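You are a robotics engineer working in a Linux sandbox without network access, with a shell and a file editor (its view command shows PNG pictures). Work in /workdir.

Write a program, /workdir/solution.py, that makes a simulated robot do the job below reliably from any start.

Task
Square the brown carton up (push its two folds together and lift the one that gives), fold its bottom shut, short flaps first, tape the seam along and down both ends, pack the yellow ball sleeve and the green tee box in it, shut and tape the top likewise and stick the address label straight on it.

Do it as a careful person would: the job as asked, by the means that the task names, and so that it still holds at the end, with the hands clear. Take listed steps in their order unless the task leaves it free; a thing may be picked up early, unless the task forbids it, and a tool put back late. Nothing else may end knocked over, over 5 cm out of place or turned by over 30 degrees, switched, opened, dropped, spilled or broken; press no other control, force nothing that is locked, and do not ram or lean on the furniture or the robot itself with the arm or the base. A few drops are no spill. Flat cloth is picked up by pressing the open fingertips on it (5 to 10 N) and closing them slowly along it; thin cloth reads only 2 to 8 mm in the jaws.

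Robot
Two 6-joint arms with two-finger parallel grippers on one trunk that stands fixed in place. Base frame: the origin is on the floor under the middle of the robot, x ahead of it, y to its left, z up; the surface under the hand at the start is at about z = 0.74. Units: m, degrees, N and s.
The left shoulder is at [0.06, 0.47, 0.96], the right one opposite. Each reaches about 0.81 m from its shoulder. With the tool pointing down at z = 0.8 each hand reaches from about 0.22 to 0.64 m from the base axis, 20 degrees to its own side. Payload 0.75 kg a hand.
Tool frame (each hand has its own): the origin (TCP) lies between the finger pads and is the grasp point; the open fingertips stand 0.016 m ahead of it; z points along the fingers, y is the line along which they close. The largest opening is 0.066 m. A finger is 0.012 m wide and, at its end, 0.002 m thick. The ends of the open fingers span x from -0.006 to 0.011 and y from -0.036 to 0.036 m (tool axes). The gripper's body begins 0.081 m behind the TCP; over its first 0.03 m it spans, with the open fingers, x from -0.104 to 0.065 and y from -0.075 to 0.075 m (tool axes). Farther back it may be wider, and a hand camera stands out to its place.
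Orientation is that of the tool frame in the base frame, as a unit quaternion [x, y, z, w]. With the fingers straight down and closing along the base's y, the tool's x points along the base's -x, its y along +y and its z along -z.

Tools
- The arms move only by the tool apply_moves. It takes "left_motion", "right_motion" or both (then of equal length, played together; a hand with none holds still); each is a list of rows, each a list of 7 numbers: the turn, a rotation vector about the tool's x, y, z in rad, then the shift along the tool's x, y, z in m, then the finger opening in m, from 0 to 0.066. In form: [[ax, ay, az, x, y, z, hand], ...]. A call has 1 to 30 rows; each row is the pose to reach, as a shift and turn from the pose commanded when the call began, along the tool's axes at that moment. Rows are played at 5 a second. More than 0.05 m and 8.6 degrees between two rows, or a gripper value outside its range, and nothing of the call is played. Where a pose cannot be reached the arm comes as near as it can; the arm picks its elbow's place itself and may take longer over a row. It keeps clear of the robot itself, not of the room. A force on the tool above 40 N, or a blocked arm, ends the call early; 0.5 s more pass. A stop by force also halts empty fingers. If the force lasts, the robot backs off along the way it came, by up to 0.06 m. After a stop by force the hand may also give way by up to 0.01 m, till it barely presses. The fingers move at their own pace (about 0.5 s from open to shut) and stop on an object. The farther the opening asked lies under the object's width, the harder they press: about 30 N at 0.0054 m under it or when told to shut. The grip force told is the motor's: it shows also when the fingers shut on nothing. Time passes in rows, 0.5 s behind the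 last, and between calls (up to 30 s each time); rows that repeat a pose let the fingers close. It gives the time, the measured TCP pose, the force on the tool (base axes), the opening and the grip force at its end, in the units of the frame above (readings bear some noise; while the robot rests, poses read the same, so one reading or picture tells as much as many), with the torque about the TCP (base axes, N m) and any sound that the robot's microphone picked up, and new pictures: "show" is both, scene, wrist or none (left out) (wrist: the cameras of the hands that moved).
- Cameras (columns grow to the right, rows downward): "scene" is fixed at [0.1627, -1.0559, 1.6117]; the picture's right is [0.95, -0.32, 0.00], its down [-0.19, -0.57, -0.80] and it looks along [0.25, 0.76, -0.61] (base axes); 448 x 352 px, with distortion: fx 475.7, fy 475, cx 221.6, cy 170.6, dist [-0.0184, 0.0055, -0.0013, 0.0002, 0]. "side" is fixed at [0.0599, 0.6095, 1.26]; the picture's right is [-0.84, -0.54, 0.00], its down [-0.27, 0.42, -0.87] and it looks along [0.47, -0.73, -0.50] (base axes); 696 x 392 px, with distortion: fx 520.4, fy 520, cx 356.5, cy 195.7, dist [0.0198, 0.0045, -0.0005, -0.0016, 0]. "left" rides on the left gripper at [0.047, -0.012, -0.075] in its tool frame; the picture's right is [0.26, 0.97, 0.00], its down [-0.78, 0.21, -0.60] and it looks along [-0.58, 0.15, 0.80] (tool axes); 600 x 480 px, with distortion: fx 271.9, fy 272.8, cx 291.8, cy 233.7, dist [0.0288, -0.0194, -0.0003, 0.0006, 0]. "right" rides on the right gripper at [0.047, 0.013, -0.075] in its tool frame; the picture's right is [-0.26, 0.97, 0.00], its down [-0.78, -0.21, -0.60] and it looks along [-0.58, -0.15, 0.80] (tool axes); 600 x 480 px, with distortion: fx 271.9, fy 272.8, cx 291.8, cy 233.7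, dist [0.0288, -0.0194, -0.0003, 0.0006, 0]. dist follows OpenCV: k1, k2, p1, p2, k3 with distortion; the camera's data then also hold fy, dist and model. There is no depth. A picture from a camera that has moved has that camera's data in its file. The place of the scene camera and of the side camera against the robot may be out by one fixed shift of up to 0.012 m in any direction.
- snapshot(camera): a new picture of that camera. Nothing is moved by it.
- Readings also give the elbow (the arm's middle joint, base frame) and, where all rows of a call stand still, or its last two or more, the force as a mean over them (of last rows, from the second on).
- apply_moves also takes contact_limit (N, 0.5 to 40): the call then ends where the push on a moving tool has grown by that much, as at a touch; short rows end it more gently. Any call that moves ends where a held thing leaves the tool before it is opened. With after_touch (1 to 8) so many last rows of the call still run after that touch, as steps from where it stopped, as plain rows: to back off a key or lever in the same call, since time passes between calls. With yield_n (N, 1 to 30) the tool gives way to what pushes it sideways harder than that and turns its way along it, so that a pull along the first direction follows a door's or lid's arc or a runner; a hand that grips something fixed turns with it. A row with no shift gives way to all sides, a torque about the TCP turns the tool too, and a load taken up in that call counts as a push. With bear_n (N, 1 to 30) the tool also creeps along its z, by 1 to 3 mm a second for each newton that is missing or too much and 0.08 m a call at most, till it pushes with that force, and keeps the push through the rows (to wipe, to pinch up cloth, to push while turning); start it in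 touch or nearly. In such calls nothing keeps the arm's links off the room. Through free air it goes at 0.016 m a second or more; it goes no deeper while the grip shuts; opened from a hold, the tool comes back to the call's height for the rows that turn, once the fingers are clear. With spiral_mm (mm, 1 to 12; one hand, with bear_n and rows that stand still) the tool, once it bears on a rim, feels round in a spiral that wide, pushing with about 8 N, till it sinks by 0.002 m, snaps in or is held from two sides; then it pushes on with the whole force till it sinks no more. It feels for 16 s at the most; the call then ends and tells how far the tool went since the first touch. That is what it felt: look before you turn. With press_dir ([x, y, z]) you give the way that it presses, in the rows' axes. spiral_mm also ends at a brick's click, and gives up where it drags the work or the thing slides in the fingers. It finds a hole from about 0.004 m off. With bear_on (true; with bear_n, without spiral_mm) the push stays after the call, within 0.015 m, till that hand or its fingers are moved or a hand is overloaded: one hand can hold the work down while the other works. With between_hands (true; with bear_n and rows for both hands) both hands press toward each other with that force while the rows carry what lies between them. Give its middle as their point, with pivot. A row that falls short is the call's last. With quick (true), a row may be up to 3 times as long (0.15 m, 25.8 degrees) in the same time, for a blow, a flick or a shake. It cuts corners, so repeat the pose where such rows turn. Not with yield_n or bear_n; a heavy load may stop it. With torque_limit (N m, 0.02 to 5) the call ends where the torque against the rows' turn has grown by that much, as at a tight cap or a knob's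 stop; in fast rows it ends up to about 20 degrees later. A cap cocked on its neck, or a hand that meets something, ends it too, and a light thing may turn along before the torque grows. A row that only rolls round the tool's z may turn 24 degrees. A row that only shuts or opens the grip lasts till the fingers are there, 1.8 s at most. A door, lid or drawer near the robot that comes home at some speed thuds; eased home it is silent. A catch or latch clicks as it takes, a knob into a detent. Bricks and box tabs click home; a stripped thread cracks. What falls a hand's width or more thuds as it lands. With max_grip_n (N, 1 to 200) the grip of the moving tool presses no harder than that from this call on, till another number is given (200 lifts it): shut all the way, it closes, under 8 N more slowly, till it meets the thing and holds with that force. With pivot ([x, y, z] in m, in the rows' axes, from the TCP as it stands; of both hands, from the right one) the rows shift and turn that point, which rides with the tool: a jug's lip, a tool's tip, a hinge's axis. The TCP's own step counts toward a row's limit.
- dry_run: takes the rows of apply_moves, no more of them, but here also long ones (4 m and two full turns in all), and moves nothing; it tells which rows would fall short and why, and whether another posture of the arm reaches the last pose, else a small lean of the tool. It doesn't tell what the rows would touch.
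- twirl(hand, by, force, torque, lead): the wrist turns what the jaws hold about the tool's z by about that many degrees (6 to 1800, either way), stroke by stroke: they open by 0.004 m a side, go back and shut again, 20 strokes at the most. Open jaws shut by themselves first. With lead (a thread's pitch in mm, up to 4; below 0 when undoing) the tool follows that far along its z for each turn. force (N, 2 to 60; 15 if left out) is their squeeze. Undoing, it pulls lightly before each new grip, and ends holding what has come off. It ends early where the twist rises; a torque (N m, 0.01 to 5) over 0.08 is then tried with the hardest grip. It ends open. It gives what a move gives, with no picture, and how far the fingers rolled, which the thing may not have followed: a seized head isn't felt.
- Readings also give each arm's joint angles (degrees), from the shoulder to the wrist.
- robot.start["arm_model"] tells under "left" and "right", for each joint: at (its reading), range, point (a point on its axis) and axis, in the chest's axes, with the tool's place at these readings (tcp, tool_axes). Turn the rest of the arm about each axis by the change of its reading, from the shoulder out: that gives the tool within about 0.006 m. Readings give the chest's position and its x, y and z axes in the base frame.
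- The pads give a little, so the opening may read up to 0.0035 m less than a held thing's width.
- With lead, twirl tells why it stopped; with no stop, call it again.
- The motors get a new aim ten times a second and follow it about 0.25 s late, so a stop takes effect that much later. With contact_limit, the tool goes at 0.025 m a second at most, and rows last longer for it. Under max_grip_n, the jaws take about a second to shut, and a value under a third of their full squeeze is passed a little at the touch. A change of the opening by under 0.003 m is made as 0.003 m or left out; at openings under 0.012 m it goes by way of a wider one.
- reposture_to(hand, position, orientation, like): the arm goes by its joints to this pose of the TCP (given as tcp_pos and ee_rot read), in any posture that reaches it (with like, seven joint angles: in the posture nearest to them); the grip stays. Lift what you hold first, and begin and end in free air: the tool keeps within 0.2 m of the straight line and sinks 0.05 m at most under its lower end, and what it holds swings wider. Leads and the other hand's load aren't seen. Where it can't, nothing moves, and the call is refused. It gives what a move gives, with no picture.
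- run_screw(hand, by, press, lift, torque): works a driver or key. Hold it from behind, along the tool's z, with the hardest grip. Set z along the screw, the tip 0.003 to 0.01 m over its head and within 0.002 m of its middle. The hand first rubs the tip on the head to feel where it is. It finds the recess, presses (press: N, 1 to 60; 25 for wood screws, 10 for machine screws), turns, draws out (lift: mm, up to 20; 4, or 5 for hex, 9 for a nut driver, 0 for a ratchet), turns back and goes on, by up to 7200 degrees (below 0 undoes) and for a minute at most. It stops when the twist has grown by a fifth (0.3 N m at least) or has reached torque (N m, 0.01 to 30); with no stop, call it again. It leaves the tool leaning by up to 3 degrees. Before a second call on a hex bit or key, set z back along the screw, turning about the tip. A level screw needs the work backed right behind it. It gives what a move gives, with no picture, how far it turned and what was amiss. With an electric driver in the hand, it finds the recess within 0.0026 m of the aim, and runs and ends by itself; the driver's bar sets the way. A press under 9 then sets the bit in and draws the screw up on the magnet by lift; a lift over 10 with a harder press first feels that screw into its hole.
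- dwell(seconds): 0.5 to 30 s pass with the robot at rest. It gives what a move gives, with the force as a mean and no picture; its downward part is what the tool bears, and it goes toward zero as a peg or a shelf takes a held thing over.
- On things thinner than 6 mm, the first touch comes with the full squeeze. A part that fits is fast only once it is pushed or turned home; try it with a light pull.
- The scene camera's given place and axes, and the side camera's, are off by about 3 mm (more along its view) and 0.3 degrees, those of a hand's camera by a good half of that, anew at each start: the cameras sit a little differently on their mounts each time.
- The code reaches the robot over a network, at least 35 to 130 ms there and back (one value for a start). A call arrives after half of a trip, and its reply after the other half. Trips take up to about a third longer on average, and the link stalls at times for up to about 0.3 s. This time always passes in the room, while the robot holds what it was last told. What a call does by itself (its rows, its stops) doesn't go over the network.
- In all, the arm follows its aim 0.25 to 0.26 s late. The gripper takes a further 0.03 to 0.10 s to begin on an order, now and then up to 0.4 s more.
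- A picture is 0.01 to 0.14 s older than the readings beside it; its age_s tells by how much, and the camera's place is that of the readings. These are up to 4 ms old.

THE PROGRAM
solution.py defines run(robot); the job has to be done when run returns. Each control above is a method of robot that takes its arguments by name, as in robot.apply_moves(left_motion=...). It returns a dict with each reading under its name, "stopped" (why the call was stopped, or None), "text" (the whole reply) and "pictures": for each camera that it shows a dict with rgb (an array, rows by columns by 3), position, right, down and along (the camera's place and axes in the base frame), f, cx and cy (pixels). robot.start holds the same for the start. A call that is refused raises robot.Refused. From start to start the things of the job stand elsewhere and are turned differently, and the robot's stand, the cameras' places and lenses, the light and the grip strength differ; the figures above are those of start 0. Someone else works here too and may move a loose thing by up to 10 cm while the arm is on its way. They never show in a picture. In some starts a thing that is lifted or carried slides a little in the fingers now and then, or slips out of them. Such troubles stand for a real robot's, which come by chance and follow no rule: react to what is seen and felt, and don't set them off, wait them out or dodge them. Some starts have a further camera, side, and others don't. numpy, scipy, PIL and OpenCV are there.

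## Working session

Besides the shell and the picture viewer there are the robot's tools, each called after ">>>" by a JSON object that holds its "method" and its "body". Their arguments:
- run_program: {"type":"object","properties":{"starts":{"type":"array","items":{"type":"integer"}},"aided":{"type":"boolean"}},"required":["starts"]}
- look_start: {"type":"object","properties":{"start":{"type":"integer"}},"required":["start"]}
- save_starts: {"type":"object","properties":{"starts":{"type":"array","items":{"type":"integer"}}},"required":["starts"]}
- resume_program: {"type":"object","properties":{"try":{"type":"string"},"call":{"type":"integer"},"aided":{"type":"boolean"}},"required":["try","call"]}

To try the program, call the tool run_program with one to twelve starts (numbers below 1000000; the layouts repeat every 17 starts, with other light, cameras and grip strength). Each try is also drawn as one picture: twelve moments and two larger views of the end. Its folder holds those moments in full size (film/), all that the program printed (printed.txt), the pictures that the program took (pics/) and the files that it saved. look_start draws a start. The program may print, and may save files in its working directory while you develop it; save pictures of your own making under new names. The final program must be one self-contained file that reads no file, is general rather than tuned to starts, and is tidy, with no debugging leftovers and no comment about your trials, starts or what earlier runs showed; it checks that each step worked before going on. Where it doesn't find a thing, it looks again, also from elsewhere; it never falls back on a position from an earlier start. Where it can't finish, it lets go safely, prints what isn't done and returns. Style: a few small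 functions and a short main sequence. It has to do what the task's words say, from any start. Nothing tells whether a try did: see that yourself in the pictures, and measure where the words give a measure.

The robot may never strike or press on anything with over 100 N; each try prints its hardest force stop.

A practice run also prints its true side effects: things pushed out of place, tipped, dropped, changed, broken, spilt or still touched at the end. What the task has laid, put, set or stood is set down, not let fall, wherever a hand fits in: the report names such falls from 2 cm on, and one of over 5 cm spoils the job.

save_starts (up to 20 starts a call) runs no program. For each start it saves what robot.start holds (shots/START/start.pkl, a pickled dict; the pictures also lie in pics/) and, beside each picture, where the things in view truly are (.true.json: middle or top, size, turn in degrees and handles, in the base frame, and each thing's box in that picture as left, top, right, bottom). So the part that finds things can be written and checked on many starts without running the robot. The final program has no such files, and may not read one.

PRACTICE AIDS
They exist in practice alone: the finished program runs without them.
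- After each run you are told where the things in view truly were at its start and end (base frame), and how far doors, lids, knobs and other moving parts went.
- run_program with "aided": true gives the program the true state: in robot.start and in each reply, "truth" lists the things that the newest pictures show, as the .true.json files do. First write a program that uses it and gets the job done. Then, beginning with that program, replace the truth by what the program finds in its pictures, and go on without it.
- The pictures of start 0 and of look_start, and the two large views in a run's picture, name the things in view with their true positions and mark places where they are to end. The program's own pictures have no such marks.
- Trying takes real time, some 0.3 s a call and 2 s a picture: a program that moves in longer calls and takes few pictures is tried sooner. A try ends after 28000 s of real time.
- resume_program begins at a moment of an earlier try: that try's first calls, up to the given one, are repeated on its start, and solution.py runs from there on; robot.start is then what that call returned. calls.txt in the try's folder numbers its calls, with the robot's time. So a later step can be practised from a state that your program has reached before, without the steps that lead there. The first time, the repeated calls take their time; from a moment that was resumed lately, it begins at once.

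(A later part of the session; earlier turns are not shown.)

```bash
cd /workdir; sed -n 420,520p new/e_steps.py; cat new/c_motion.py
```

```text
    rig.left.move(*way_back, step=0.01)
    rig.left.watch(carton)


def shut_long(rig, carton):
    """Fold the near long flap over, and press both long flaps down with the left hand, which stays there."""
    bend_long(rig, carton, 2, 62)
    _, *over, half, flat = on_flaps(rig, carton, ((-0.027, 0.097), (-0.027, 0.055), (-0.004, 0.044), (0.002, 0.025), (0, 0.002)))
    rig.left.move(*over, step=0.008)
    rig.left.push = -6 * Z
    rig.left.move(half, step=0.004)
    rig.right.let_go(0.025)
    press_flaps(rig, carton, flat)


def shut(rig, carton):
    for step in (shut_right, shut_left, shut_long):
        attempt(step, rig, carton)


# ---------------------------------------------------------------- taping

def on_handle(lean):
    """The tool's pose in the gun's frame, with the jaws over the front of the handle."""
    return pose([-0.055, -0.018, -0.003], axes(tilt(X, lean), y=Y))


TIPPED = inv(moved(on_handle(38), [-0.006, 0, -0.002]))
HANDLE_MIDDLE, HANDLE_END = np.array([-0.075, -0.018, 0]), np.array([-0.13, -0.018, 0])
FROM_ABOVE = list(product(range(-45, 46, 15), (1, -1)))


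def over_handle(T, spot, lean, k):
    """The tool's pose with the jaws over a spot of the gun's handle, whichever way up the gun lies at T."""
    level = min(T[:3, 1], T[:3, 2], key=lambda axis: abs(axis[2]))
    return pose(at(T, spot), rot(level, lean) @ axes(-Z, y=k * level))


def lead(rig, gun, *goals):
    """Take the lying gun by its handle and lead it, without lifting it, to the first of these poses that it can get to."""
    def path(lean, k, rank):
        held = inv(gun.T) @ over_handle(gun.T, HANDLE_MIDDLE, lean, k)
        return from_above(gun.T @ held, *[moved(gun.placed(T).T, 0.002 * Z) @ held for T in steps(gun.T, [goals[rank]], 0.05, 12)])

    *grip, rank = rig.right.begin(path, [(*grip, rank) for grip in FROM_ABOVE for rank in range(len(goals))], gun, 0.055,
                                  margin=0.004, dislike=lambda lean, k, rank: abs(lean) / 100 + 2 * rank)
    _, taken, *rest = path(*grip, rank)
    rig.right.grasp(taken, 200, 0.012, 0.04)
    rig.right.move(*rest, step=0.008)
    gun.become(gun.placed(goals[rank]))
    rig.right.let_go(0.055)


def turn_over(rig, gun, middle):
    """Lift the gun by its handle's end, so that it hangs between the pads, swing it on past upright and lay it on its plate."""
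    arm = rig.right

    def lifting(lean, k, nearer):
        T = over_handle(gun.T, HANDLE_END, lean, k)
        return from_above(moved(T, 0.006 * Z), moved(T, 0.3 * Z + nearer * unit((SHOULDER["right"] - T[:3, 3]) * [1, 1, 0])))

    def lowering(lean, place):
        arc = (0.06, 0.3, 60), (0.17, 0.3, 0), (0.17, 0.24, 0), (0.1, 0.23, 0), (0.04, 0.2, 0), (0, 0.16, 0), (0, 0.004, 0)
        return [moved(over_handle(place, HANDLE_END + ahead * X, lean + back, k), up * Z) for ahead, up, back in arc]

    lean, k, nearer = arm.begin(lifting, [(*grip, nearer) for grip in FROM_ABOVE for nearer in (0, 0.08, 0.16)], gun, 0.045)
    _, taken, hanging = lifting(lean, k, nearer)
    arm.grasp(taken, 200, 0.012, 0.026)
    arm.take(gun)
    arm.move(hanging, step=0.012)
    arm.in_hand = pose(R=hanging[:3, :3].T @ axes(np.cross(gun.T[:3, 1], Z), x=-Z)) @ pose(-HANDLE_END)
    lean, place = arm.begin(lowering, product((-50, -35, -20), [gun.placed(pose(middle, rot(Z, a)), floor=TABLE).T for a in (0, -30, 30)]))
    arm.leave(place)
    arm.move(*lowering(lean, place), step=0.01)
    arm.let_go(0.045)


def put_back(rig, gun):
    """Get the gun to lie at its place, also if it has fallen on its back or on an edge."""
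    if rig.right.held:
        put_down(rig.right, rig.gun_place)
    middle = [rig.near_edge + 0.2, -0.48, TABLE]
    for _ in range(6):
        if distance(gun.T, rig.gun_place) < 0.03 and angle(gun.T, rig.gun_place) < 12:
            return
        if gun.T[2, 2] > 0.5:
            lead(rig, gun, rig.gun_place, blend(gun.T, rig.gun_place, 0.5), pose(middle, gun.T[:3, :3]))
        elif gun.T[2, 2] > -0.5:
            rolled = swung(gun.T, rot(np.cross(gun.T[:3, 2], Z), 48))
            lead(rig, gun, rolled, *[pose(middle, rot(Z, a) @ gun.T[:3, :3]) for a in (-bearing(gun.T[:, 0]) / 2, 0)])
        else:
            turn_over(rig, gun, middle)
        seek(rig, gun, [rig.right])
    raise Failed("the gun does not get back to its place")


def take_gun(rig, gun):
    """Take the gun by its handle; as it is lifted, it tips till the handle's end bears on the hand.

    Its place is where it first lay, or where someone else has put it since."""
    arm = rig.right


# ---------------------------------------------------------------- the robot

FURNITURE = [block([0, -2, 0], [2, 2, TABLE]), block([-0.3, -0.6, 0], [0.19, 0.6, 0.83])]


class Arm:
    """One arm. The robot reckons by the `nominal` chain; true poses come from `chain`, which is the `calibrated` one,
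    shifted by what the hand's camera last saw."""

    def __init__(self, rig, side):
        self.rig, self.side, self.camera = rig, side, None
        self.chain = self.calibrated = self.nominal = Chain(side)
        self.held = self.in_hand = self.taken = self.origin = None
        self.grip = OPEN
        self.halt()

    def halt(self):
        """Take the place where the arm is as the one that it was sent to."""
        self.goal, self.way = self.q, np.zeros(6)
        self.push = self.pushed = np.zeros(3)
        self.sent = self.command(self.goal, self.way, self.push)

    @property
    def q(self):
        return np.radians(np.delete(self.rig.last[f"{self.side}_joint angles"], 2))

    @property
    def other(self):
        return self.rig.arms[self.side == "left"]

    @property
    def width(self):
        return self.rig.last[f"{self.side}_width"]

    @property
    def load(self):
        return self.held.mass if self.held else 0

    @property
    def tcp(self):
        return self.chain.forward(self.q)

    @property
    def aim(self):
        return self.chain.forward(self.goal)

    def take(self, thing):
        """From now on the thing goes with the hand."""
        self.held, self.origin, thing.floor = thing, thing.T, None
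        self.in_hand = inv(self.tcp) @ thing.T
        self.taken = self.in_hand[:3, :3]

    def leave(self, T, floor=TABLE):
        """The thing that was held now rests about at T."""
        self.held.T, self.held.floor = T, floor
        self.held.grounded()
        self.held = None

    def body(self, q):
        elbow, wrist, T = self.chain.places(q)
        return carried(T, PALM) + [limb(elbow, wrist)]

    def front(self, q):
        load = carried(self.in_hand, self.held.parts()) if self.held else []
        return carried(self.chain.forward(q), fingers(self.width) + load)

    def facing(self, q):
        """From 1, if a heavy load is face up at these joint angles, to -1 if it is face down."""
        return (self.chain.forward(q) @ self.in_hand)[2, 2] if self.load else 1

    def obstacles(self, but=None):
        other = self.other
        return self.rig.furniture + self.rig.boxes(but, self.held) + other.body(other.goal) + other.front(other.goal)

    def command(self, q, way, push):
        """The pose to ask for, so that the arm gets to these joint angles in spite of sag and friction."""
        return self.nominal.forward(q - self.chain.lag(q, way, self.load, push))

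    def plan(self, poses):
        """For each pose the joint angles, the way in which each joint last moved, and the command."""
        qs, way, plan = self.chain.follow(self.goal, poses), self.way, []
        if qs is None:
            raise Failed(f"the {self.side} hand cannot follow its path")
        for before, q, push in zip([self.goal] + qs, qs, np.linspace(self.pushed, self.push, len(qs) + 1)[1:]):
            way = np.clip(way + (q - before) / 0.003, -1, 1)
            plan.append((q, way, self.command(q, way, push)))
        return plan

    def move(self, *goals, grip=None, step=0.025, **options):
        return self.rig.play({self: steps(self.aim, goals, step, 6)}, grip, **options)

    def shift(self, by, **options):
        return self.move(moved(self.aim, by), **options)

    def jaws(self, width, force=200):
        self.move(self.aim, self.aim, grip=width, max_grip_n=force)

    def grasp(self, T, force, least, most):
        """Go to T and shut the jaws there, on something of a thickness within these bounds."""
        self.move(T, step=0.012)
        self.jaws(0, force)
        if not least <= self.width <= most:
            raise Failed(f"the {self.side} hand missed its hold")

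    def let_go(self, width=0.035):
        self.push = np.zeros(3)
        self.jaws(width)
        ways = [moved(backed(self.aim, back), up * Z) for back, up in ((0.06, 0), (0.06, 0.02), (0.04, 0.04), (0, 0.06))]
        self.move(next((T for T in ways if self.chain.follow(self.goal, [blend(self.aim, T, 0.5), T])), self.aim), step=0.015)

    def lift_off(self):
        self.push = np.zeros(3)
        self.move(moved(self.aim, 0.015 * Z), backed(moved(self.aim, 0.015 * Z), 0.04), step=0.008)

    def press(self, force, T):
        """Press with this force on what lies about at T; gives how far off it turned out to be."""
        self.push, offset = force, np.zeros(3)
        for _ in range(6):
            self.move(moved(T, offset), moved(T, offset), step=0.005)
            sunk = (self.tcp - self.aim)[:3, 3] @ unit(force)
            offset = offset + sunk * unit(force)
            if abs(sunk) < 0.0015:
                return offset
        raise Failed(f"the {self.side} hand found nothing to press on")

    def repose(self, q):
        """Go to these joint angles by the joints."""
        way = np.sign(q - self.goal)
        T = self.command(q, way, self.push)
        try:
            reply = self.rig.robot.reposture_to(hand=self.side, position=T[:3, 3].tolist(), like=np.insert(np.degrees(q), 2, 0).tolist(),
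                                                orientation=Rotation.from_matrix(T[:3, :3]).as_quat().tolist())
        except self.rig.robot.Refused:
            if np.abs(q - self.goal).max() < 0.1:
                raise Failed(f"the {self.side} arm finds no way") from None
            self.repose((self.goal + q) / 2)
            return self.repose(q)
        self.sent, self.goal, self.way, self.pushed = T, q, way, self.push
        if self.rig.note(reply):
            raise Failed(f"the {self.side} arm was stopped on its way")

    def flips(self, q):
        """Whether the wrist has to bend the other way at these joint angles."""
        return q[4] * self.goal[4] < 0

    def passage(self, q):
        """A test for stretches of the way to q: whether they pass all that is about, without overturning the load."""
        boxes, facing = self.obstacles(), min(0, self.facing(self.goal), self.facing(q)) - 0.15
        ends = [(end, gap(self.body(end) + self.front(end), boxes) - 0.002) for end in (self.goal, q)]

        def clear(a, b):
            share = 0.0
            while True:
                here = a + (b - a) * min(share, 1)
                room = gap(self.body(here) + self.front(here), boxes)
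                if room < min(0.03, *[least + 0.07 * travelled(here, end) for end, least in ends]) or self.facing(here) < facing:
                    return False
                if share >= 1:
                    return True
                share += max(0.025, room) / (travelled(a, b) + 1e-9)

        return clear

    def route(self, q):
        """Joint angles to pass on the way to q, round whatever is in the way."""
        def shortened(path):
            k = next(k for k in range(len(path) - 1, 0, -1) if k == 1 or clear(path[0], path[k]))
            return path[:1] + (shortened(path[k:]) if k < len(path) - 1 else path[k:])

        clear, trees, routes = self.passage(q), ([[self.goal]], [[q]]), []
        for turn in range(3000):
            grown, other = trees[turn % 2], trees[1 - turn % 2]
            path = grown[RANDOM.integers(len(grown))]
            if turn:
                step = RANDOM.uniform(0.1, 0.9) * RANDOM.normal([0, -0.3, -0.1, 0, 0, 0], [0.5, 0.3, 0.3, 0.7, 0.7, 0.7])
                via = np.clip(path[-1] + step, LOWEST + [0, 0.9, 0.85, 0.1, 0.1, 0.1], HIGHEST - [0, 0.1, 0.5, 0.1, 0.1, 0.1])
                if not clear(via, path[-1]):
                    continue
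                path = path + [via]
                grown.append(path)
            rest = min(other, key=lambda branch: travelled(branch[-1], path[-1]))
            if clear(path[-1], rest[-1]):
                routes.append(shortened(rest + path[::-1] if turn % 2 else path + rest[::-1]))
                if not turn or len(routes) == 6:
                    break
        if not routes:
            raise Failed(f"the {self.side} arm finds no free way")
        return min(routes, key=lambda route: sum(map(travelled, route, route[1:])))[1:]

    def travel(self, q):
        self.chain = self.calibrated
        for via in self.route(q):
            if self.load and not self.flips(via):  # a heavy load goes gently, row by row
                self.move(*map(self.chain.forward, np.linspace(self.goal, via, int(travelled(self.goal, via) / 0.06) + 2)[1:]))
            else:
                for between in np.linspace(self.goal, via, int(np.abs(via - self.goal).max() / 1.3) + 2)[1:]:
                    self.repose(between)

    def choose(self, path, options=((),), work=None, boxes=None, dislike=None, margin=0.012):
        """The option whose path(*option) is easiest and clearest: its cost, itself and its first joint angles.

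        The hand keeps clear of the boxes; the fingers and what they hold keep clear of all things but the `work`."""
        boxes, others, best = boxes or self.obstacles(), self.rig.boxes(work, self.held), (np.inf, None, None)
        ways = [(cost + 0.05 * travelled(self.goal, qs[0]) + (dislike(*option) if dislike else 0), option, qs)
                for option in options for cost, qs in self.chain.postures(path(*option))]
        for cost, option, qs in sorted(ways, key=lambda way: way[0]):
            if cost >= best[0]:
                break
            room = min(gap([box for q in qs for box in self.body(q)], boxes),
                       gap([box for q in qs for box in self.front(q)], others))
            cost += 2 * lacking(room, margin)
            if self.load and cost < best[0] and (self.flips(qs[0]) or not self.passage(qs[0])(self.goal, qs[0])):
                cost += 0.6
            if cost < best[0] and room > -0.004:
                best = cost, option, qs[0]
        return best

    def begin(self, path, options=((),), work=None, width=None, look=True, **rules):
        """Go to the start of the best path and give its option; choose anew if the work is seen to be elsewhere."""
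        options = list(options)
        if width is not None and width != self.grip:
            self.jaws(width)
        for _ in range(4):
            _, option, q = self.choose(path, options, work, **rules)
            if option is None:
                raise Failed(f"the {self.side} hand has no room for its work")
            self.travel(q)
            if not (work and look):
                return option
            if self.rig.locate(work) < 0.015:
                self.move(path(*option)[0])
                return option
        raise Failed(f"the {work.name} does not stay in place")

    def watch(self, thing, around=80):
        """Go out of the way, to where the hand's camera looks at a thing from about this far round on its own side."""
        def path(azimuth, lean, away):
            toward = heading(SIGN[self.side] * azimuth)
            R = axes(tilt(toward, lean), x=-toward)
            return [pose(thing.T[:3, 3] - R @ at(self.camera.mount, away * unit([0, -0.25, 1])), R)]

        self.begin(path, product(range(-20, 121, 20), (0, 15, 30, 45), (0.42, 0.52, 0.65, 0.8)), margin=0.05,
                   dislike=lambda azimuth, lean, away: abs(azimuth - around) / 100 + abs(lean - 15) / 200 + 3 * away)


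class Rig:
    """Both arms, the cameras, and what is known of the room."""

    def __init__(self, robot):
        self.robot, self.last = robot, robot.start
        self.furniture, self.things = FURNITURE, []
        self.arms = self.left, self.right = Arm(self, "left"), Arm(self, "right")
        self.cameras = []
        for name, picture in robot.start["pictures"].items():
            arm, T = dict(zip(SIDES, self.arms)).get(name), pose(picture["position"], axes(picture["along"], x=picture["right"]))
            self.cameras.append(Camera(name, picture, inv(arm.tcp) @ T if arm else T, arm))
            if arm:
                arm.camera = self.cameras[-1]

    def boxes(self, *but):
        return [box for thing in self.things if thing not in but for box in thing.boxes()]

    def note(self, reply):
        """Take in the robot's reply; gives why it stopped, if it did. A stop takes the push off both arms."""
        self.last, stopped = reply, reply.get("stopped") or ""
        for arm in self.arms:
            if stopped:
                arm.halt()
            if arm.held:
                arm.held.T = arm.tcp @ arm.in_hand
                if f"({arm.side} hand): the held thing left" in stopped:
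                    arm.leave(pose(arm.held.T[:3, 3], arm.origin[:3, :3]))
        return stopped

    def heard(self, sound):
        return any(line.startswith("heard") and sound in line for line in self.last["text"].splitlines())

    def rows(self, paths, grip):
        """Plans for paths of equal length, with their steps split to the size that a row may have."""
        rows = {arm: [] for arm in paths}
        widths = {arm: np.broadcast_to(arm.grip if grip is None else grip, len(path)) for arm, path in paths.items()}
        for k, step in enumerate(zip(*[arm.plan(path) for arm, path in paths.items()])):
            before = [rows[arm][-1][2] if k else arm.sent for arm in paths]
            n = max(len(steps(A, [B], 0.048, 8.3)) for A, (_, _, B) in zip(before, step))
            for arm, A, (q, way, B) in zip(paths, before, step):
                rows[arm] += [(q, way, blend(A, B, (i + 1) / n), widths[arm][k]) for i in range(n)]
        return rows

    def play(self, paths, grip=None, **options):
        """Play the arms' paths together; tells whether a touch that was asked for ended them."""
        rows = self.rows(paths, grip)
        for first in range(0, max(map(len, rows.values())), 30):
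            batch = {arm: rows[arm][first:first + 30] for arm in paths}
            motions = {f"{arm.side}_motion": [[*rotvec(inv(arm.sent) @ T), *(inv(arm.sent) @ T)[:3, 3], float(width)]
                                              for _, _, T, width in batch[arm]] for arm in paths}
            reply = self.robot.apply_moves(**motions, **options)
            for arm in paths:
                (arm.goal, arm.way, arm.sent, arm.grip), arm.pushed = batch[arm][-1], arm.push
            stopped, short = self.note(reply), [arm for arm in paths if f"{arm.side} hand out of reach" in reply["text"]]
            for arm in short:
                arm.halt()
                arm.repose(arm.goal)
            if stopped and "contact_limit" in options and "held thing left" not in stopped:
                return True
            if short or stopped:
                raise Failed(f"a move ended early ({stopped or 'out of reach'})")
        return False

    def together(self, *stages, arms=None, step=0.025, turn=6.0):
        """Move the hands together through stages, each with a pose for either hand."""
        paths = {arm: [arm.aim] for arm in arms or self.arms}
        for stage in stages:
            n = max(len(steps(path[-1], [T], step, turn)) for path, T in zip(paths.values(), stage))
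            for path, T in zip(paths.values(), stage):
                path += [blend(path[-1], T, (k + 1) / n) for k in range(n)]
        self.play({arm: path[1:] for arm, path in paths.items()})

    def view(self, camera):
        parts = []
        for arm in self.arms:
            parts += carried(arm.tcp, fingers(arm.width))
            if arm is not camera.arm:
                parts += arm.body(arm.q) + [limb(SHOULDER[arm.side], arm.chain.places(arm.q)[0])]
        return View(camera, camera.arm.tcp @ camera.mount if camera.arm else camera.mount).without(parts)

    def shoot(self, view):
        return view.develop(self.robot.snapshot(camera=view.camera.name)["pictures"][view.camera.name])

    def views(self, points):
        """New pictures from the cameras that have some of the points in view."""
        self.note(self.robot.dwell(seconds=0.5))
        return [self.shoot(view) for view in map(self.view, self.cameras) if view.sees(points).mean() > 0.15]

    def locate(self, *things, reach=(0.12, 0.12, 0.5), guises=()):
        """Bring the poses of things, and those of the hands, up to date; gives how far off the first thing was."""
        views, before = self.views(scatter(things[0].looks(), 60)), corners(things[0].boxes())
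        holding = [arm for arm in self.arms if arm.held in things]
        for arm in holding:
            arm.held.T = swivelled(views, arm.held, arm.tcp, self.boxes(arm.held))
        for view, shifted in zip(views, sight(views, things, self.boxes(*things), reach, guises=guises)):
            if view.camera.arm:
                view.camera.arm.chain = view.camera.arm.chain.shifted((shifted.T - view.T)[:3, 3])
        for arm in holding:
            arm.in_hand = inv(arm.tcp) @ arm.held.T
        return np.linalg.norm(corners(things[0].boxes()) - before, axis=1).max()

    def redder(self, points, beside):
        """The share of the points that the cameras show redder than the points beside them."""
        votes = np.zeros(len(points))
        for view in self.views(points):
            free = (first_hit(self.boxes(), view.T[:3, 3], points - view.T[:3, 3]) > 1) & view.sees(points) & view.sees(beside)
            votes += free * np.clip(np.subtract(*sample(view.tint[..., 0], view.project([points, beside]))) - 0.06, -0.06, 0.06)
        return np.mean(votes > 0)
```

```bash
cd /workdir; ls runs/114_start72 runs/114_start72/film; sed -n '520,526p' runs/114_start72/calls.txt | cut -c1-600; cat new/h.py
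```

```text
runs/114_start72:
calls.txt
film
film.png
locs.pkl
log.txt
pics
printed.txt
solution.py
state01.bin
state02.bin
state03.bin
state04.bin
state05.bin
state06.bin
state07.bin
state08.bin

runs/114_start72/film:
00_0s.png
01_95s.png
02_233s.png
03_421s.png
04_609s.png
05_737s.png
06_849s.png
07_943s.png
08_1014s.png
09_1053s.png
10_1080s.png
11_1106s.png
520 690.4 s snapshot
521 692.0 s apply_moves
522 693.8 s apply_moves
523 695.0 s apply_moves
524 698.9 s apply_moves
525 700.1 s apply_moves
526 701.5 s apply_moves


# ================================================================ development harness
import base64, builtins, io, pickle, sys, time, traceback, zlib
np.set_printoptions(suppress=True, linewidth=220)
H = type("H", (), dict(calls=0, point=0, skip=None, truth={}, rig=None, locs=[], shares=[], snaps=[], t0=time.process_time()))
LOG = open("log.txt", "w")
NAMES = {"carton": "brown carton", "ball sleeve": "yellow ball sleeve", "tee box": "green tee box", "tape gun": "red tape gun",
         "label feeder": "address label", "label": "address label"}


def print(*a):
    builtins.print(*a, file=LOG, flush=True)


def mm(v):
    return "[" + " ".join("%.0f" % (1000 * x) for x in np.ravel(v)) + "]"


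def opt(o):
    return "(" + " ".join("%g" % round(x, 3) if np.ndim(x) == 0 else mm(x[:3, 3]) for x in o) + ")"


def where(skip=()):
    f, out = sys._getframe(2), []
    while f and len(out) < 2:
        n = f.f_code.co_name
        if n not in skip and n[0] not in "<_" and n not in ("attempt", "run", "begin", "watch", "locate", "seek", "choose"): out.append(n)
        f = f.f_back
    return "/".join(out[::-1])


class Proxy:
    def __init__(self, robot):
        self.robot, self.start, self.Refused = robot, robot.start, robot.Refused

    def __getattr__(self, name):
        def _call(**k):
            try: reply = getattr(self.robot, name)(**k)
            except self.Refused as e:
                print("  #%d REFUSED" % H.calls, name, str(e)[:200]); raise
            H.calls += 1
            if name == "snapshot": H.snaps.append(H.calls)
            for t in reply.get("truth") or []: H.truth[t["name"]] = dict(t, call=H.calls)
            if name != "snapshot":
                for line in reply["text"].splitlines():
                    if line.startswith("heard") and "rip" not in line or "out of reach" in line: print("  #%d" % H.calls, where(), line[:150])
                if reply.get("stopped"): print("  #%d STOP" % H.calls, where(("play", "move", "both", "shift", "jaws", "repose")), reply["stopped"][:110])
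            return reply
        return _call


def live(rig):
    out = {"rig": rig, "left": rig.left, "right": rig.right}
    out.update({"cam_" + c.name: c for c in rig.cameras})
    out.update({n: getattr(rig, n) for n in ("carton", "sleeve", "tees", "feeder", "gun") if hasattr(rig, n)})
    return out


def dump(rig, extra=None):
    objs = live(rig); ids = {id(o): k for k, o in objs.items()}
    ids.update({id(v): "G" + k for k, v in globals().items() if isinstance(v, Colour) or isinstance(v, type) and v.__module__ == Rig.__module__})
    f = io.BytesIO(); p = pickle.Pickler(f); p.persistent_id = lambda o: ids.get(id(o))
    state = {k: {a: ({x: y for x, y in b.items() if x not in ("pictures", "truth")} if a == "last" else b) for a, b in vars(o).items() if a != "robot"} for k, o in objs.items()}
    p.dump((state, extra))
    return zlib.compress(pickle.dumps(({k: type(o).__name__ for k, o in objs.items()}, f.getvalue())))


def restore(blob, objs=None):
    kinds, data = pickle.loads(zlib.decompress(blob))
    objs = objs or {k: object.__new__(globals()[c]) for k, c in kinds.items()}
    u = pickle.Unpickler(io.BytesIO(data)); u.persistent_load = lambda k: globals()[k[1:]] if k[0] == "G" else objs[k]
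    state, extra = u.load()
    for k, v in state.items(): vars(objs[k]).update(v)
    if "gun" in objs: objs["gun"].__class__, objs["gun"].vague = Gun, Gun().vague
    if not hasattr(objs["rig"], "gun_place") and "gun" in objs: objs["rig"].gun_place = objs["gun"].T
    return objs, extra


def checkpoint(name):
    """True if the step is to be skipped."""
    H.point += 1
    if H.skip is not None:
        if H.point < H.skip: return True
        H.skip = None; restore(RESUME, H.objs); H.rig.note(H.rig.robot.dwell(seconds=0.5)); patch(H.rig)
    elif not MOCK:
        H.rig.note(H.rig.robot.dwell(seconds=0.5))
    if not MOCK: open("state%02d.bin" % H.point, "wb").write(dump(H.rig, (H.point, H.calls, H.job, H.job_point)))
    print("== %d %s #%d t=%.0f cpu=%.0f" % (H.point, name, H.calls, H.rig.last["time"], time.process_time() - H.t0))
    if H.point == STOP: raise KeyboardInterrupt


def flaps():
    g = lambda n: H.truth.get("brown carton " + n)
    a = lambda n: "%3.0f" % g(n)["now"] if g(n) and g(n)["call"] > H.calls - 5 else "  -"
    fl = {w: [a(f"{s} {w} flap").strip() for s in ("left", "right", "front", "back")] for w in ("bottom", "top")}
    return "w" + a("left wall").strip() + "".join(" %s %s" % (w[0], " ".join(v)) for w, v in fl.items() if set(v) - {"0", "-0", "1", "-1", "-", "2"})


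def against(thing):
    t = H.truth.get(NAMES[thing.name])
    if not t or t["call"] < H.calls - 5: return ""
    if thing.name == "carton":
        off = min([at(thing.T @ thing.wall(s), [0, -CARD / 2, 0]) - t["centre"] for s in (2, 3)], key=np.linalg.norm)
        return "err %s %.0f %s" % (mm(off), (bearing(thing.T[:3, 0]) - t["yaw"] + 90) % 180 - 90, flaps())
    if thing.name == "tape gun" and not thing.floor:
        d = inv(thing.T)[:3, :3] @ unit(np.array(t["centre"]) - t["handles"][0])
        return "err %s dir %.0f %.0f grip %s %s" % (mm(thing.T[:3, 3] - t["centre"]), bearing(d) - 10.4, np.degrees(d[2]), mm(inv(H.rig.right.in_hand)[:3, 3]), inv(H.rig.right.in_hand)[:3, 2].round(2))
    return "err %s %.0f tilt %s" % (mm(thing.T[:3, 3] - t["centre"]), (bearing(thing.T[:3, 0]) - t["yaw"] - 90 * ("label" in thing.name) + 90) % 180 - 90, t["tilt"])


def traced():
    _attempt, _locate, _refine, _choose, _begin, _press, _shows, _grasp = attempt, Rig.locate, refine, Arm.choose, Arm.begin, Arm.press, Rig.redder, Arm.grasp

    def _a(step, rig, thing, *more, **k):
        if not checkpoint(step.__name__ + " " + thing.name): return step(rig, thing, *more) if MOCK else _attempt(step, rig, thing, *more, **k)

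    def _r(views, things, others, slack):
        out = _refine(views, things, others, slack); H.shares.append(round(float(out[2]), 2)); H.used = "".join(v.camera.name[:2] + " " for v in views)
        return out

    def _l(rig, *things, **k):
        H.shares, H.snaps, H.used, before, blob = [], [], "", [a.chain.base[:3, 3] for a in rig.arms], dump(rig, (things, k))
        try:
            d = _locate(rig, *things, **k)
        except Failed:
            print("  #%d LOST %s %s" % (H.calls, where(), things[0].name), H.shares, H.used, against(things[0])); raise
        finally:
            H.locs.append((H.calls, list(H.snaps), blob, dict(H.truth), {a: b for a, b in rig.last.items() if a not in ("pictures", "truth")})); pickle.dump(H.locs, open("locs.pkl", "wb"))
        c = things[0]
        print("  #%d see %s %s" % (H.calls, where(), c.name), *H.shares, H.used + "d=%.0f" % (d * 1000), *[mm(a.chain.base[:3, 3] - b) for a, b in zip(rig.arms, before)],
              "%s %.0f" % (mm(c.T[:2, 3]), bearing(c.T[:3, 0])), "sk %.0f %s" % (c.skew, str(c.upper.round().astype(int)) * bool(np.abs(c.upper).max() > 3 and c.upper.min() < 90)) if c.name == "carton" else "", *[against(t) for t in things])
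        return d

    def _c(arm, *a, **k):
        H.chosen = _choose(arm, *a, **k)
        if H.chosen[0] > 1.7 and sys._getframe(1).f_code.co_name == "begin" and sys._getframe(3).f_code.co_name != "watch": why(arm, *a, **k)
        return H.chosen

    def _b(arm, *a, **k):
        if H.skip is not None: return
        try: return _begin(arm, *a, **k)
        finally:
            c = H.chosen
            if sys._getframe(1).f_code.co_name != "watch" and (VERBOSE or c[0] > 1.1 + 0.7 * ("fill/pack" in where())): print("  %s %s cost %.2f" % (arm.side[0], where(), c[0]), c[1] if c[1] is None else opt(c[1]), c[2] is not None and np.degrees(c[2]).round().astype(int))

    def _p(arm, force, T):
        off = _press(arm, force, T)
        if not MOCK: print("  #%d press %s %s" % (H.calls, arm.side[0], where()), mm(off), np.round(H.rig.last[arm.side + "_wrist_force"]))
        return off

    def _s(rig, colour, points):
        v = _shows(rig, colour, points); print("  #%d shows %s %.2f" % (H.calls, where(), v)); return v

    def _g(arm, *a):
        try: _grasp(arm, *a)
        finally:
            if not MOCK: print("  #%d grasp %s %s w=%.1f f=%.0f" % (H.calls, arm.side[0], where(("take_flap",)), arm.width * 1000, H.rig.last[arm.side + "_grip_force"]))

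    _play = Rig.play
    Rig.play = lambda rig, *a, **k: None if H.skip is not None else _play(rig, *a, **k)
    globals().update(attempt=_a, refine=_r)
    Arm.choose, Arm.begin, Arm.press, Arm.grasp = _c, _b, _p, _g
    if not MOCK: Rig.locate, Rig.redder = _l, _s


def patch(rig):
    pass


RESUME, STOP, MOCK, VERBOSE, AT = None, None, False, True, None


def run(robot):
    traced(); first = 0
    if AT:
        H.objs, H.calls, H.job, H.job_point = restore(AT[1])[0], AT[0], 0, 0
        rig = H.rig = H.objs["rig"]; rig.robot = Proxy(robot); rig.note(rig.robot.dwell(seconds=0.5))
        try: job(rig)
        except Exception: print("FAILED #%d" % H.calls, "".join(traceback.format_exc().splitlines(True)[-1 if sys.exc_info()[0] is Failed else -7:]))
        return
    if RESUME:
        H.objs, (H.skip, H.calls, first, H.point) = restore(RESUME)
        rig = H.rig = H.objs["rig"]; rig.robot = Proxy(robot)
    else:
        rig = H.rig = Rig(Proxy(robot))
    try:
        for a in rig.arms: a.taken = getattr(a, "taken", None)
        if not RESUME:
            find_things(rig)
            for t in H.truth.values(): t["call"] = H.calls
            print("edges %.3f %.3f" % (rig.near_edge, rig.left_end), "clutter", [mm(corners([b])[[0, -1]]) for b in rig.furniture[2:]], H.shares)
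            for t in rig.things: print("  ", t.name, mm(t.T[:3, 3]), "%.0f" % bearing(t.T[:3, 0]), against(t)[:22])
        for H.job in range(first, len(JOB)):
            H.job_point, (what, step) = H.point, JOB[H.job]
            if not isinstance(step, partial): checkpoint(what); step(rig, rig.carton)
            else: attempt(*step.args, rig, rig.carton)
            if H.job == 0: print("places", mm(rig.bench[:2, 3]), mm(rig.packing_place[:2, 3]), mm(rig.squaring_place[:2, 3]), "%.0f" % bearing(rig.squaring_place[:3, 0]), *["%s %.0f" % (mm(t.T[:2, 3]), bearing(t.T[:3, 0])) for t in (rig.sleeve, rig.tees)])
        print("DONE #%d t=%.0f cpu=%.0f" % (H.calls, rig.last["time"], time.process_time() - H.t0))
    except KeyboardInterrupt:
        pass
    except Exception:
        print("FAILED #%d" % H.calls, "".join(traceback.format_exc().splitlines(True)[-1 if sys.exc_info()[0] is Failed else -7:]))
    if not MOCK:
        for c in rig.cameras: rig.robot.snapshot(camera=c.name)
        print("end", flaps())


def why(arm, path, options=((),), work=None, boxes=None, **k):
    """What is in the way of each option."""
    rig = arm.rig; other = rig.arms[arm.side == "left"]
    named = [(t.name, t.boxes()) for t in rig.things if t is not arm.held] + [("furniture%d" % i, [b]) for i, b in enumerate(rig.furniture)] + [("other", other.body(other.goal) + other.front(other.goal))]
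    ways = sorted([(c, i, o, qs) for i, o in enumerate(options) for c, qs in arm.chain.postures(path(*o))], key=lambda w: w[:2])
    print("   why: %d of %d options have postures" % (len({w[1] for w in ways}), len(list(options))))
    for c, i, o, qs in ways[:2]:
        body, front = [b for q in qs for b in arm.body(q)], [b for q in qs for b in arm.front(q)]
        print("   why: %.2f" % c, opt(o), *["%s %s %.0f" % (part, n, 1000 * g) for part, bs in (("body", body), ("front", front)) for n, b in named if (g := gap(bs, b)) < 0.012])
```

```bash
cd /workdir; cat new/a_geom.py; cat new/f_main.py; ls runs/114_start72/pics | sed -n '1,5p'; ls runs/114_start72/pics | wc -l
```

```text
"""Set up a flat carton, pack it, tape it and label it, with two arms and their cameras.

Lengths are in metres and angles in degrees, but joint angles and rotation vectors are in radians.
A pose is a 4 x 4 matrix in the base frame. A box is a pair of a pose and three half sizes.
"""
import copy
from contextlib import contextmanager, suppress
from functools import partial
from itertools import combinations, product

import cv2
import numpy as np
from scipy.spatial.transform import Rotation

X, Y, Z = np.eye(3)
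TABLE = 0.74
RANDOM = np.random.default_rng(0)


class Failed(Exception):
    """A step that did not work out."""


@contextmanager
def supposing(owner, **changes):
    """Plan for a while as if these attributes had other values."""
    before = {name: getattr(owner, name) for name in changes}
    vars(owner).update(changes)
    yield
    vars(owner).update(before)


# ---------------------------------------------------------------- geometry

def unit(v):
    return np.asarray(v, float) / np.linalg.norm(v, axis=-1, keepdims=True)


def turned(rotation_vector):
    return cv2.Rodrigues(np.asarray(rotation_vector, float))[0]


def rot(axis, degrees):
    return turned(unit(axis) * np.radians(degrees))


def rotvec(R):
    return Rotation.from_matrix(R[:3, :3]).as_rotvec()


def heading(degrees):
    return rot(Z, degrees) @ X


def bearing(v):
    return np.degrees(np.arctan2(v[1], v[0]))


def tilt(toward, degrees):
    """Straight down, but leaning toward a level direction."""
    return unit(toward) * np.sin(np.radians(degrees)) - Z * np.cos(np.radians(degrees))


def axes(z, x=None, y=None):
    """The rotation with this z axis and, as nearly as may be, this x or y axis."""
    z = unit(z)
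    y = unit(np.cross(z, x) if y is None else y - z * np.dot(y, z))
    return np.column_stack([np.cross(y, z), y, z])


def pose(position=(0, 0, 0), R=np.eye(3)):
    T = np.eye(4)
    T[:3, :3], T[:3, 3] = R, position
    return T


def inv(T):
    return pose(-T[:3, :3].T @ T[:3, 3], T[:3, :3].T)


def at(T, points):
    return np.asarray(points, float) @ T[:3, :3].T + T[:3, 3]


def moved(T, shift):
    return pose(T[:3, 3] + shift, T[:3, :3])


def swung(T, R):
    return pose(T[:3, 3], R @ T[:3, :3])


def distance(A, B):
    return np.linalg.norm(A[:3, 3] - B[:3, 3])


def angle(A, B):
    return np.degrees(np.arccos(np.clip(((A[:3, :3] * B[:3, :3]).sum() - 1) / 2, -1, 1)))


def blend(A, B, share):
    return pose((1 - share) * A[:3, 3] + share * B[:3, 3], A[:3, :3] @ turned(share * rotvec(inv(A) @ B)))


def steps(A, goals, step, turn):
    """Poses that lead from A through the goals, at most this far apart."""
    out = []
    for B in goals:
        n = int(np.ceil(max(distance(A, B) / step, angle(A, B) / turn, 1)))
        out += [blend(A, B, (k + 1) / n) for k in range(n)]
        A = B
    return out


def block(corner, opposite):
    return pose((np.array(corner) + opposite) / 2), np.abs(np.array(opposite) - corner) / 2


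def carried(T, boxes):
    return [(T @ B, half) for B, half in boxes]


def stacked(boxes):
    return [np.array(part) for part in zip(*boxes)]


def place(boxes, owner, local):
    """Points in the boxes, each given by its box's index and by coordinates from -1 to 1."""
    T, half = stacked(boxes)
    return np.einsum("nij,nj->ni", T[owner, :3, :3], local * half[owner]) + T[owner, :3, 3]


def corners(boxes):
    signs = np.array(list(product((-1, 1), repeat=3)))
    return place(boxes, np.repeat(np.arange(len(boxes)), 8), np.tile(signs, (len(boxes), 1)))


def gap(these, those):
    """How far apart two lists of boxes are at least, up to 0.1; below 0 where they overlap."""
    if not those:
        return 0.1
    (A, half_a), (B, half_b) = stacked(these), stacked(those)
    between = np.einsum("aij,abi->abj", A[:, :3, :3], B[None, :, :3, 3] - A[:, None, :3, 3])
    outside = np.linalg.norm(np.maximum(np.abs(between) - half_a[:, None], 0), axis=2)
    a, b = np.nonzero(outside - np.linalg.norm(half_b, axis=1) < 0.1)
    R = np.einsum("nij,nik->nkj", A[a, :3, :3], B[b, :3, :3])
    ways = np.concatenate([np.broadcast_to(np.eye(3), R.shape), R, *[np.cross(e, R) for e in np.eye(3)]], 1)
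    ways = ways / (np.linalg.norm(ways, axis=2, keepdims=True) + 1e-9)
    apart = (np.abs(ways @ between[a, b, :, None]) - np.abs(ways) @ half_a[a, :, None]
             - np.abs(ways @ R.transpose(0, 2, 1)) @ half_b[b, :, None])
    return np.where(np.abs(ways).max(2) > 0.5, apart[..., 0], -1).max(1).min(initial=0.1)


def lacking(room, wanted):
    """A cost for having less room than is wanted."""
    return (max(wanted - room, 0) / wanted) ** 2


def first_hit(boxes, origin, rays):
    """How far along each ray the nearest of the boxes lies; inf where there is none."""
    nearest = np.full(len(rays), np.inf)
    for T, half in boxes:
        start, way = at(inv(T), origin), rays @ T[:3, :3] + 1e-12
        a, b = (-half - start) / way, (half - start) / way
        enter, leave = np.minimum(a, b).max(1), np.maximum(a, b).min(1)
        nearest = np.where((0 < enter) & (enter < leave), np.minimum(nearest, enter), nearest)
    return nearest


# ---------------------------------------------------------------- kinematics

SIDES = ("left", "right")
SIGN = {"left": -1.0, "right": 1.0}
SHOULDER = {"left": np.array([0.06, 0.47, 0.96]), "right": np.array([0.06, -0.47, 0.96])}
LOWEST, HIGHEST = np.radians([[-175, -104, 2, -175, -105, -175], [175, 70, 178, 175, 126, 175]])
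HOME = np.radians([15, -5, 90, 0, 85, 0])
HAND, OPEN = 0.2, 0.066
PALM = [block([-0.022, -0.075, -0.072], [0.022, 0.075, -0.1]), block([0.022, -0.03, -0.073], [0.065, 0.03, -0.1]),
        block([-0.115, -0.035, -0.09], [-0.04, 0.035, -0.137]), block([-0.03, -0.03, -0.1], [0.03, 0.03, -0.22])]


def tool(tip, z, x=None, y=None):
    """The tool pose that has its fingertips at this point."""
    R = axes(z, x, y)
    return pose(tip - 0.016 * R[:, 2], R)


def backed(T, by):
    return T @ pose(-by * Z)


class Chain:
    """An arm's geometry. `error` holds its joints' offsets, its base's shift and turn, and its links' excess lengths."""

    def __init__(self, side, error=np.zeros(14)):
        self.signs, self.offset = np.array([SIGN[side], 1, 1, SIGN[side], 1, SIGN[side]]), error[:6]
        self.base = pose(SHOULDER[side] + error[6:9], turned(error[9:12]))
        self.upper_arm, self.forearm = np.array([0.0595, 0, 0.3 + error[12]]), 0.3 + error[13]

    def shifted(self, by):
        other = copy.copy(self)
        other.base = moved(self.base, by)
        return other

    def places(self, q):
        """The elbow's place, the wrist's place and the tool's pose at these joint readings."""
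        a = self.signs * (q + self.offset)
        R = self.base[:3, :3] @ turned(a[0] * Z) @ turned(a[1] * Y)
        elbow = self.base[:3, 3] + R @ self.upper_arm
        R = R @ turned(a[2] * Y)
        wrist = elbow + self.forearm * R[:, 2]
        R = R @ turned(a[3] * Z) @ turned(a[4] * Y) @ turned(a[5] * Z)
        return elbow, wrist, pose(wrist + HAND * R[:, 2], R)

    def forward(self, q):
        return self.places(q)[2]

    def solutions(self, T):
        """All joint readings, with the elbow up, that give this tool pose."""
        T = inv(self.base) @ T
        reach, upper, fore = T[:3, 3] - HAND * T[:3, 2], np.linalg.norm(self.upper_arm), self.forearm
        cosine = (reach @ reach - upper ** 2 - fore ** 2) / (2 * upper * fore)
        if abs(cosine) > 1:
            return []
        bend, yaw, crook = np.arccos(cosine), np.arctan2(reach[1], reach[0]), np.arcsin(self.upper_arm[0] / upper)
        lift = np.arctan2(np.hypot(*reach[:2]), reach[2]) - np.arctan2(fore * np.sin(bend), upper + fore * cosine)
        M = (turned(yaw * Z) @ turned((lift + bend) * Y)).T @ T[:3, :3]
        both = [[yaw, lift - crook, bend + crook, np.arctan2(k * M[1, 2], k * M[0, 2]),
                 k * np.arccos(np.clip(M[2, 2], -1, 1)), np.arctan2(k * M[2, 1], -k * M[2, 0])] for k in (1, -1)]
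        return [q for q in self.signs * both - self.offset if np.all(LOWEST <= q) and np.all(q <= HIGHEST)]

    def follow(self, q, poses):
        """The joint readings that lead on from q through the poses, or None."""
        qs = [q]
        for T in poses:
            near = [q for q in self.solutions(T) if np.abs(q - qs[-1]).max() < 0.9]
            if not near:
                return None
            qs.append(near[0])
        return qs[1:]

    def postures(self, path):
        """The ways in which the arm can follow a path: how awkward each is, and its joint readings."""
        if not all(map(self.solutions, path)):
            return
        poses = steps(path[0], path, 0.025, 10)
        for qs in filter(None, [self.follow(first, poses) for first in self.solutions(path[0])]):
            room = np.minimum(qs - LOWEST, HIGHEST - qs).min(0) - [0, 0, 0.2, 0, 0, 0]
            tight = np.maximum(0.35 - np.r_[room, np.abs(qs)[:, 4].min()], 0)
            if room.min() > 0.1:
                yield 20 * tight @ tight + 0.03 * np.abs(qs)[:, [3, 5]].max(0).sum(), qs

    def lag(self, q, way, load, push):
        """How far each joint rests from its command: last moved that way, with a load in kg, pushing with a force."""
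        def work(q):
            elbow, wrist, T = self.places(q)
            weight = 9.8 * (1.1 * elbow[2] + 0.9 * wrist[2] + 0.9 * (T[2, 3] - 0.09 * T[2, 2]))
            return np.array([weight, T[:3, 3] @ (push + 9.8 * load * Z)])

        own, outer = (work(q) - [work(q + 1e-4 * u) for u in np.eye(6)]).T / 1e-4
        friction = [0.1, 0.12, 0.2, 0.22, 0.22, 0.2] + np.abs(own) * [0, 0.06, 0.055, 0, 0, 0]
        sag = own * [0, 0.106, 0.105, 0.5, 0.33, 0] + outer * [0.72, 0.17, 0.17, 0.55, 0.4, 0.5]
        return np.radians(sag - way * friction)


def travelled(a, b):
    """How far a part of the arm may move between two sets of joint angles."""
    return np.abs(b - a) @ [0.6, 0.6, 0.45, 0.22, 0.22, 0.15]


def fingers(width):
    sections = (0.01, 0.006, 0.016, -0.005), (0.018, 0.015, -0.005, -0.03), (0.026, 0.024, -0.03, -0.072)
    return [block([-x, k * width / 2, front], [x, k * (width / 2 + y), back])
            for k in (1, -1) for x, y, front, back in sections]


def limb(a, b):
    R = axes(b - a, y=np.cross(b - a, Z + 1e-3 * X))
    return pose((a + b) / 2, R), np.array([0.03, 0.03, np.linalg.norm(b - a) / 2 + 0.02])


# ---------------------------------------------------------------- the job

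JOB = [("clear the bench", clear_bench),
       ("square the carton", partial(attempt, square)),
       ("stand it up", partial(attempt, stand_up)),
       ("shut its bottom", shut),
       ("tape its bottom", tape),
       ("turn it over", partial(attempt, flip)),
       ("pack it", fill),
       ("shut its top", shut),
       ("tape its top", tape),
       ("stick the label on", label_carton)]


def find_things(rig):
    for _ in range(2):
        with suppress(Failed):
            return look_round(rig)
    look_round(rig)


def run(robot):
    rig, done = Rig(robot), 0
    try:
        find_things(rig)
        for _, step in JOB:
            step(rig, rig.carton)
            done += 1
    except (Failed, robot.Refused) as why:
        print(f"Stopped, as {why}. Not done: {', '.join(what for what, _ in JOB[done:])}.")
        for arm in rig.arms:
            withdraw(arm)
000_left.json
000_left.png
000_right.json
000_right.png
000_scene.json
528
```

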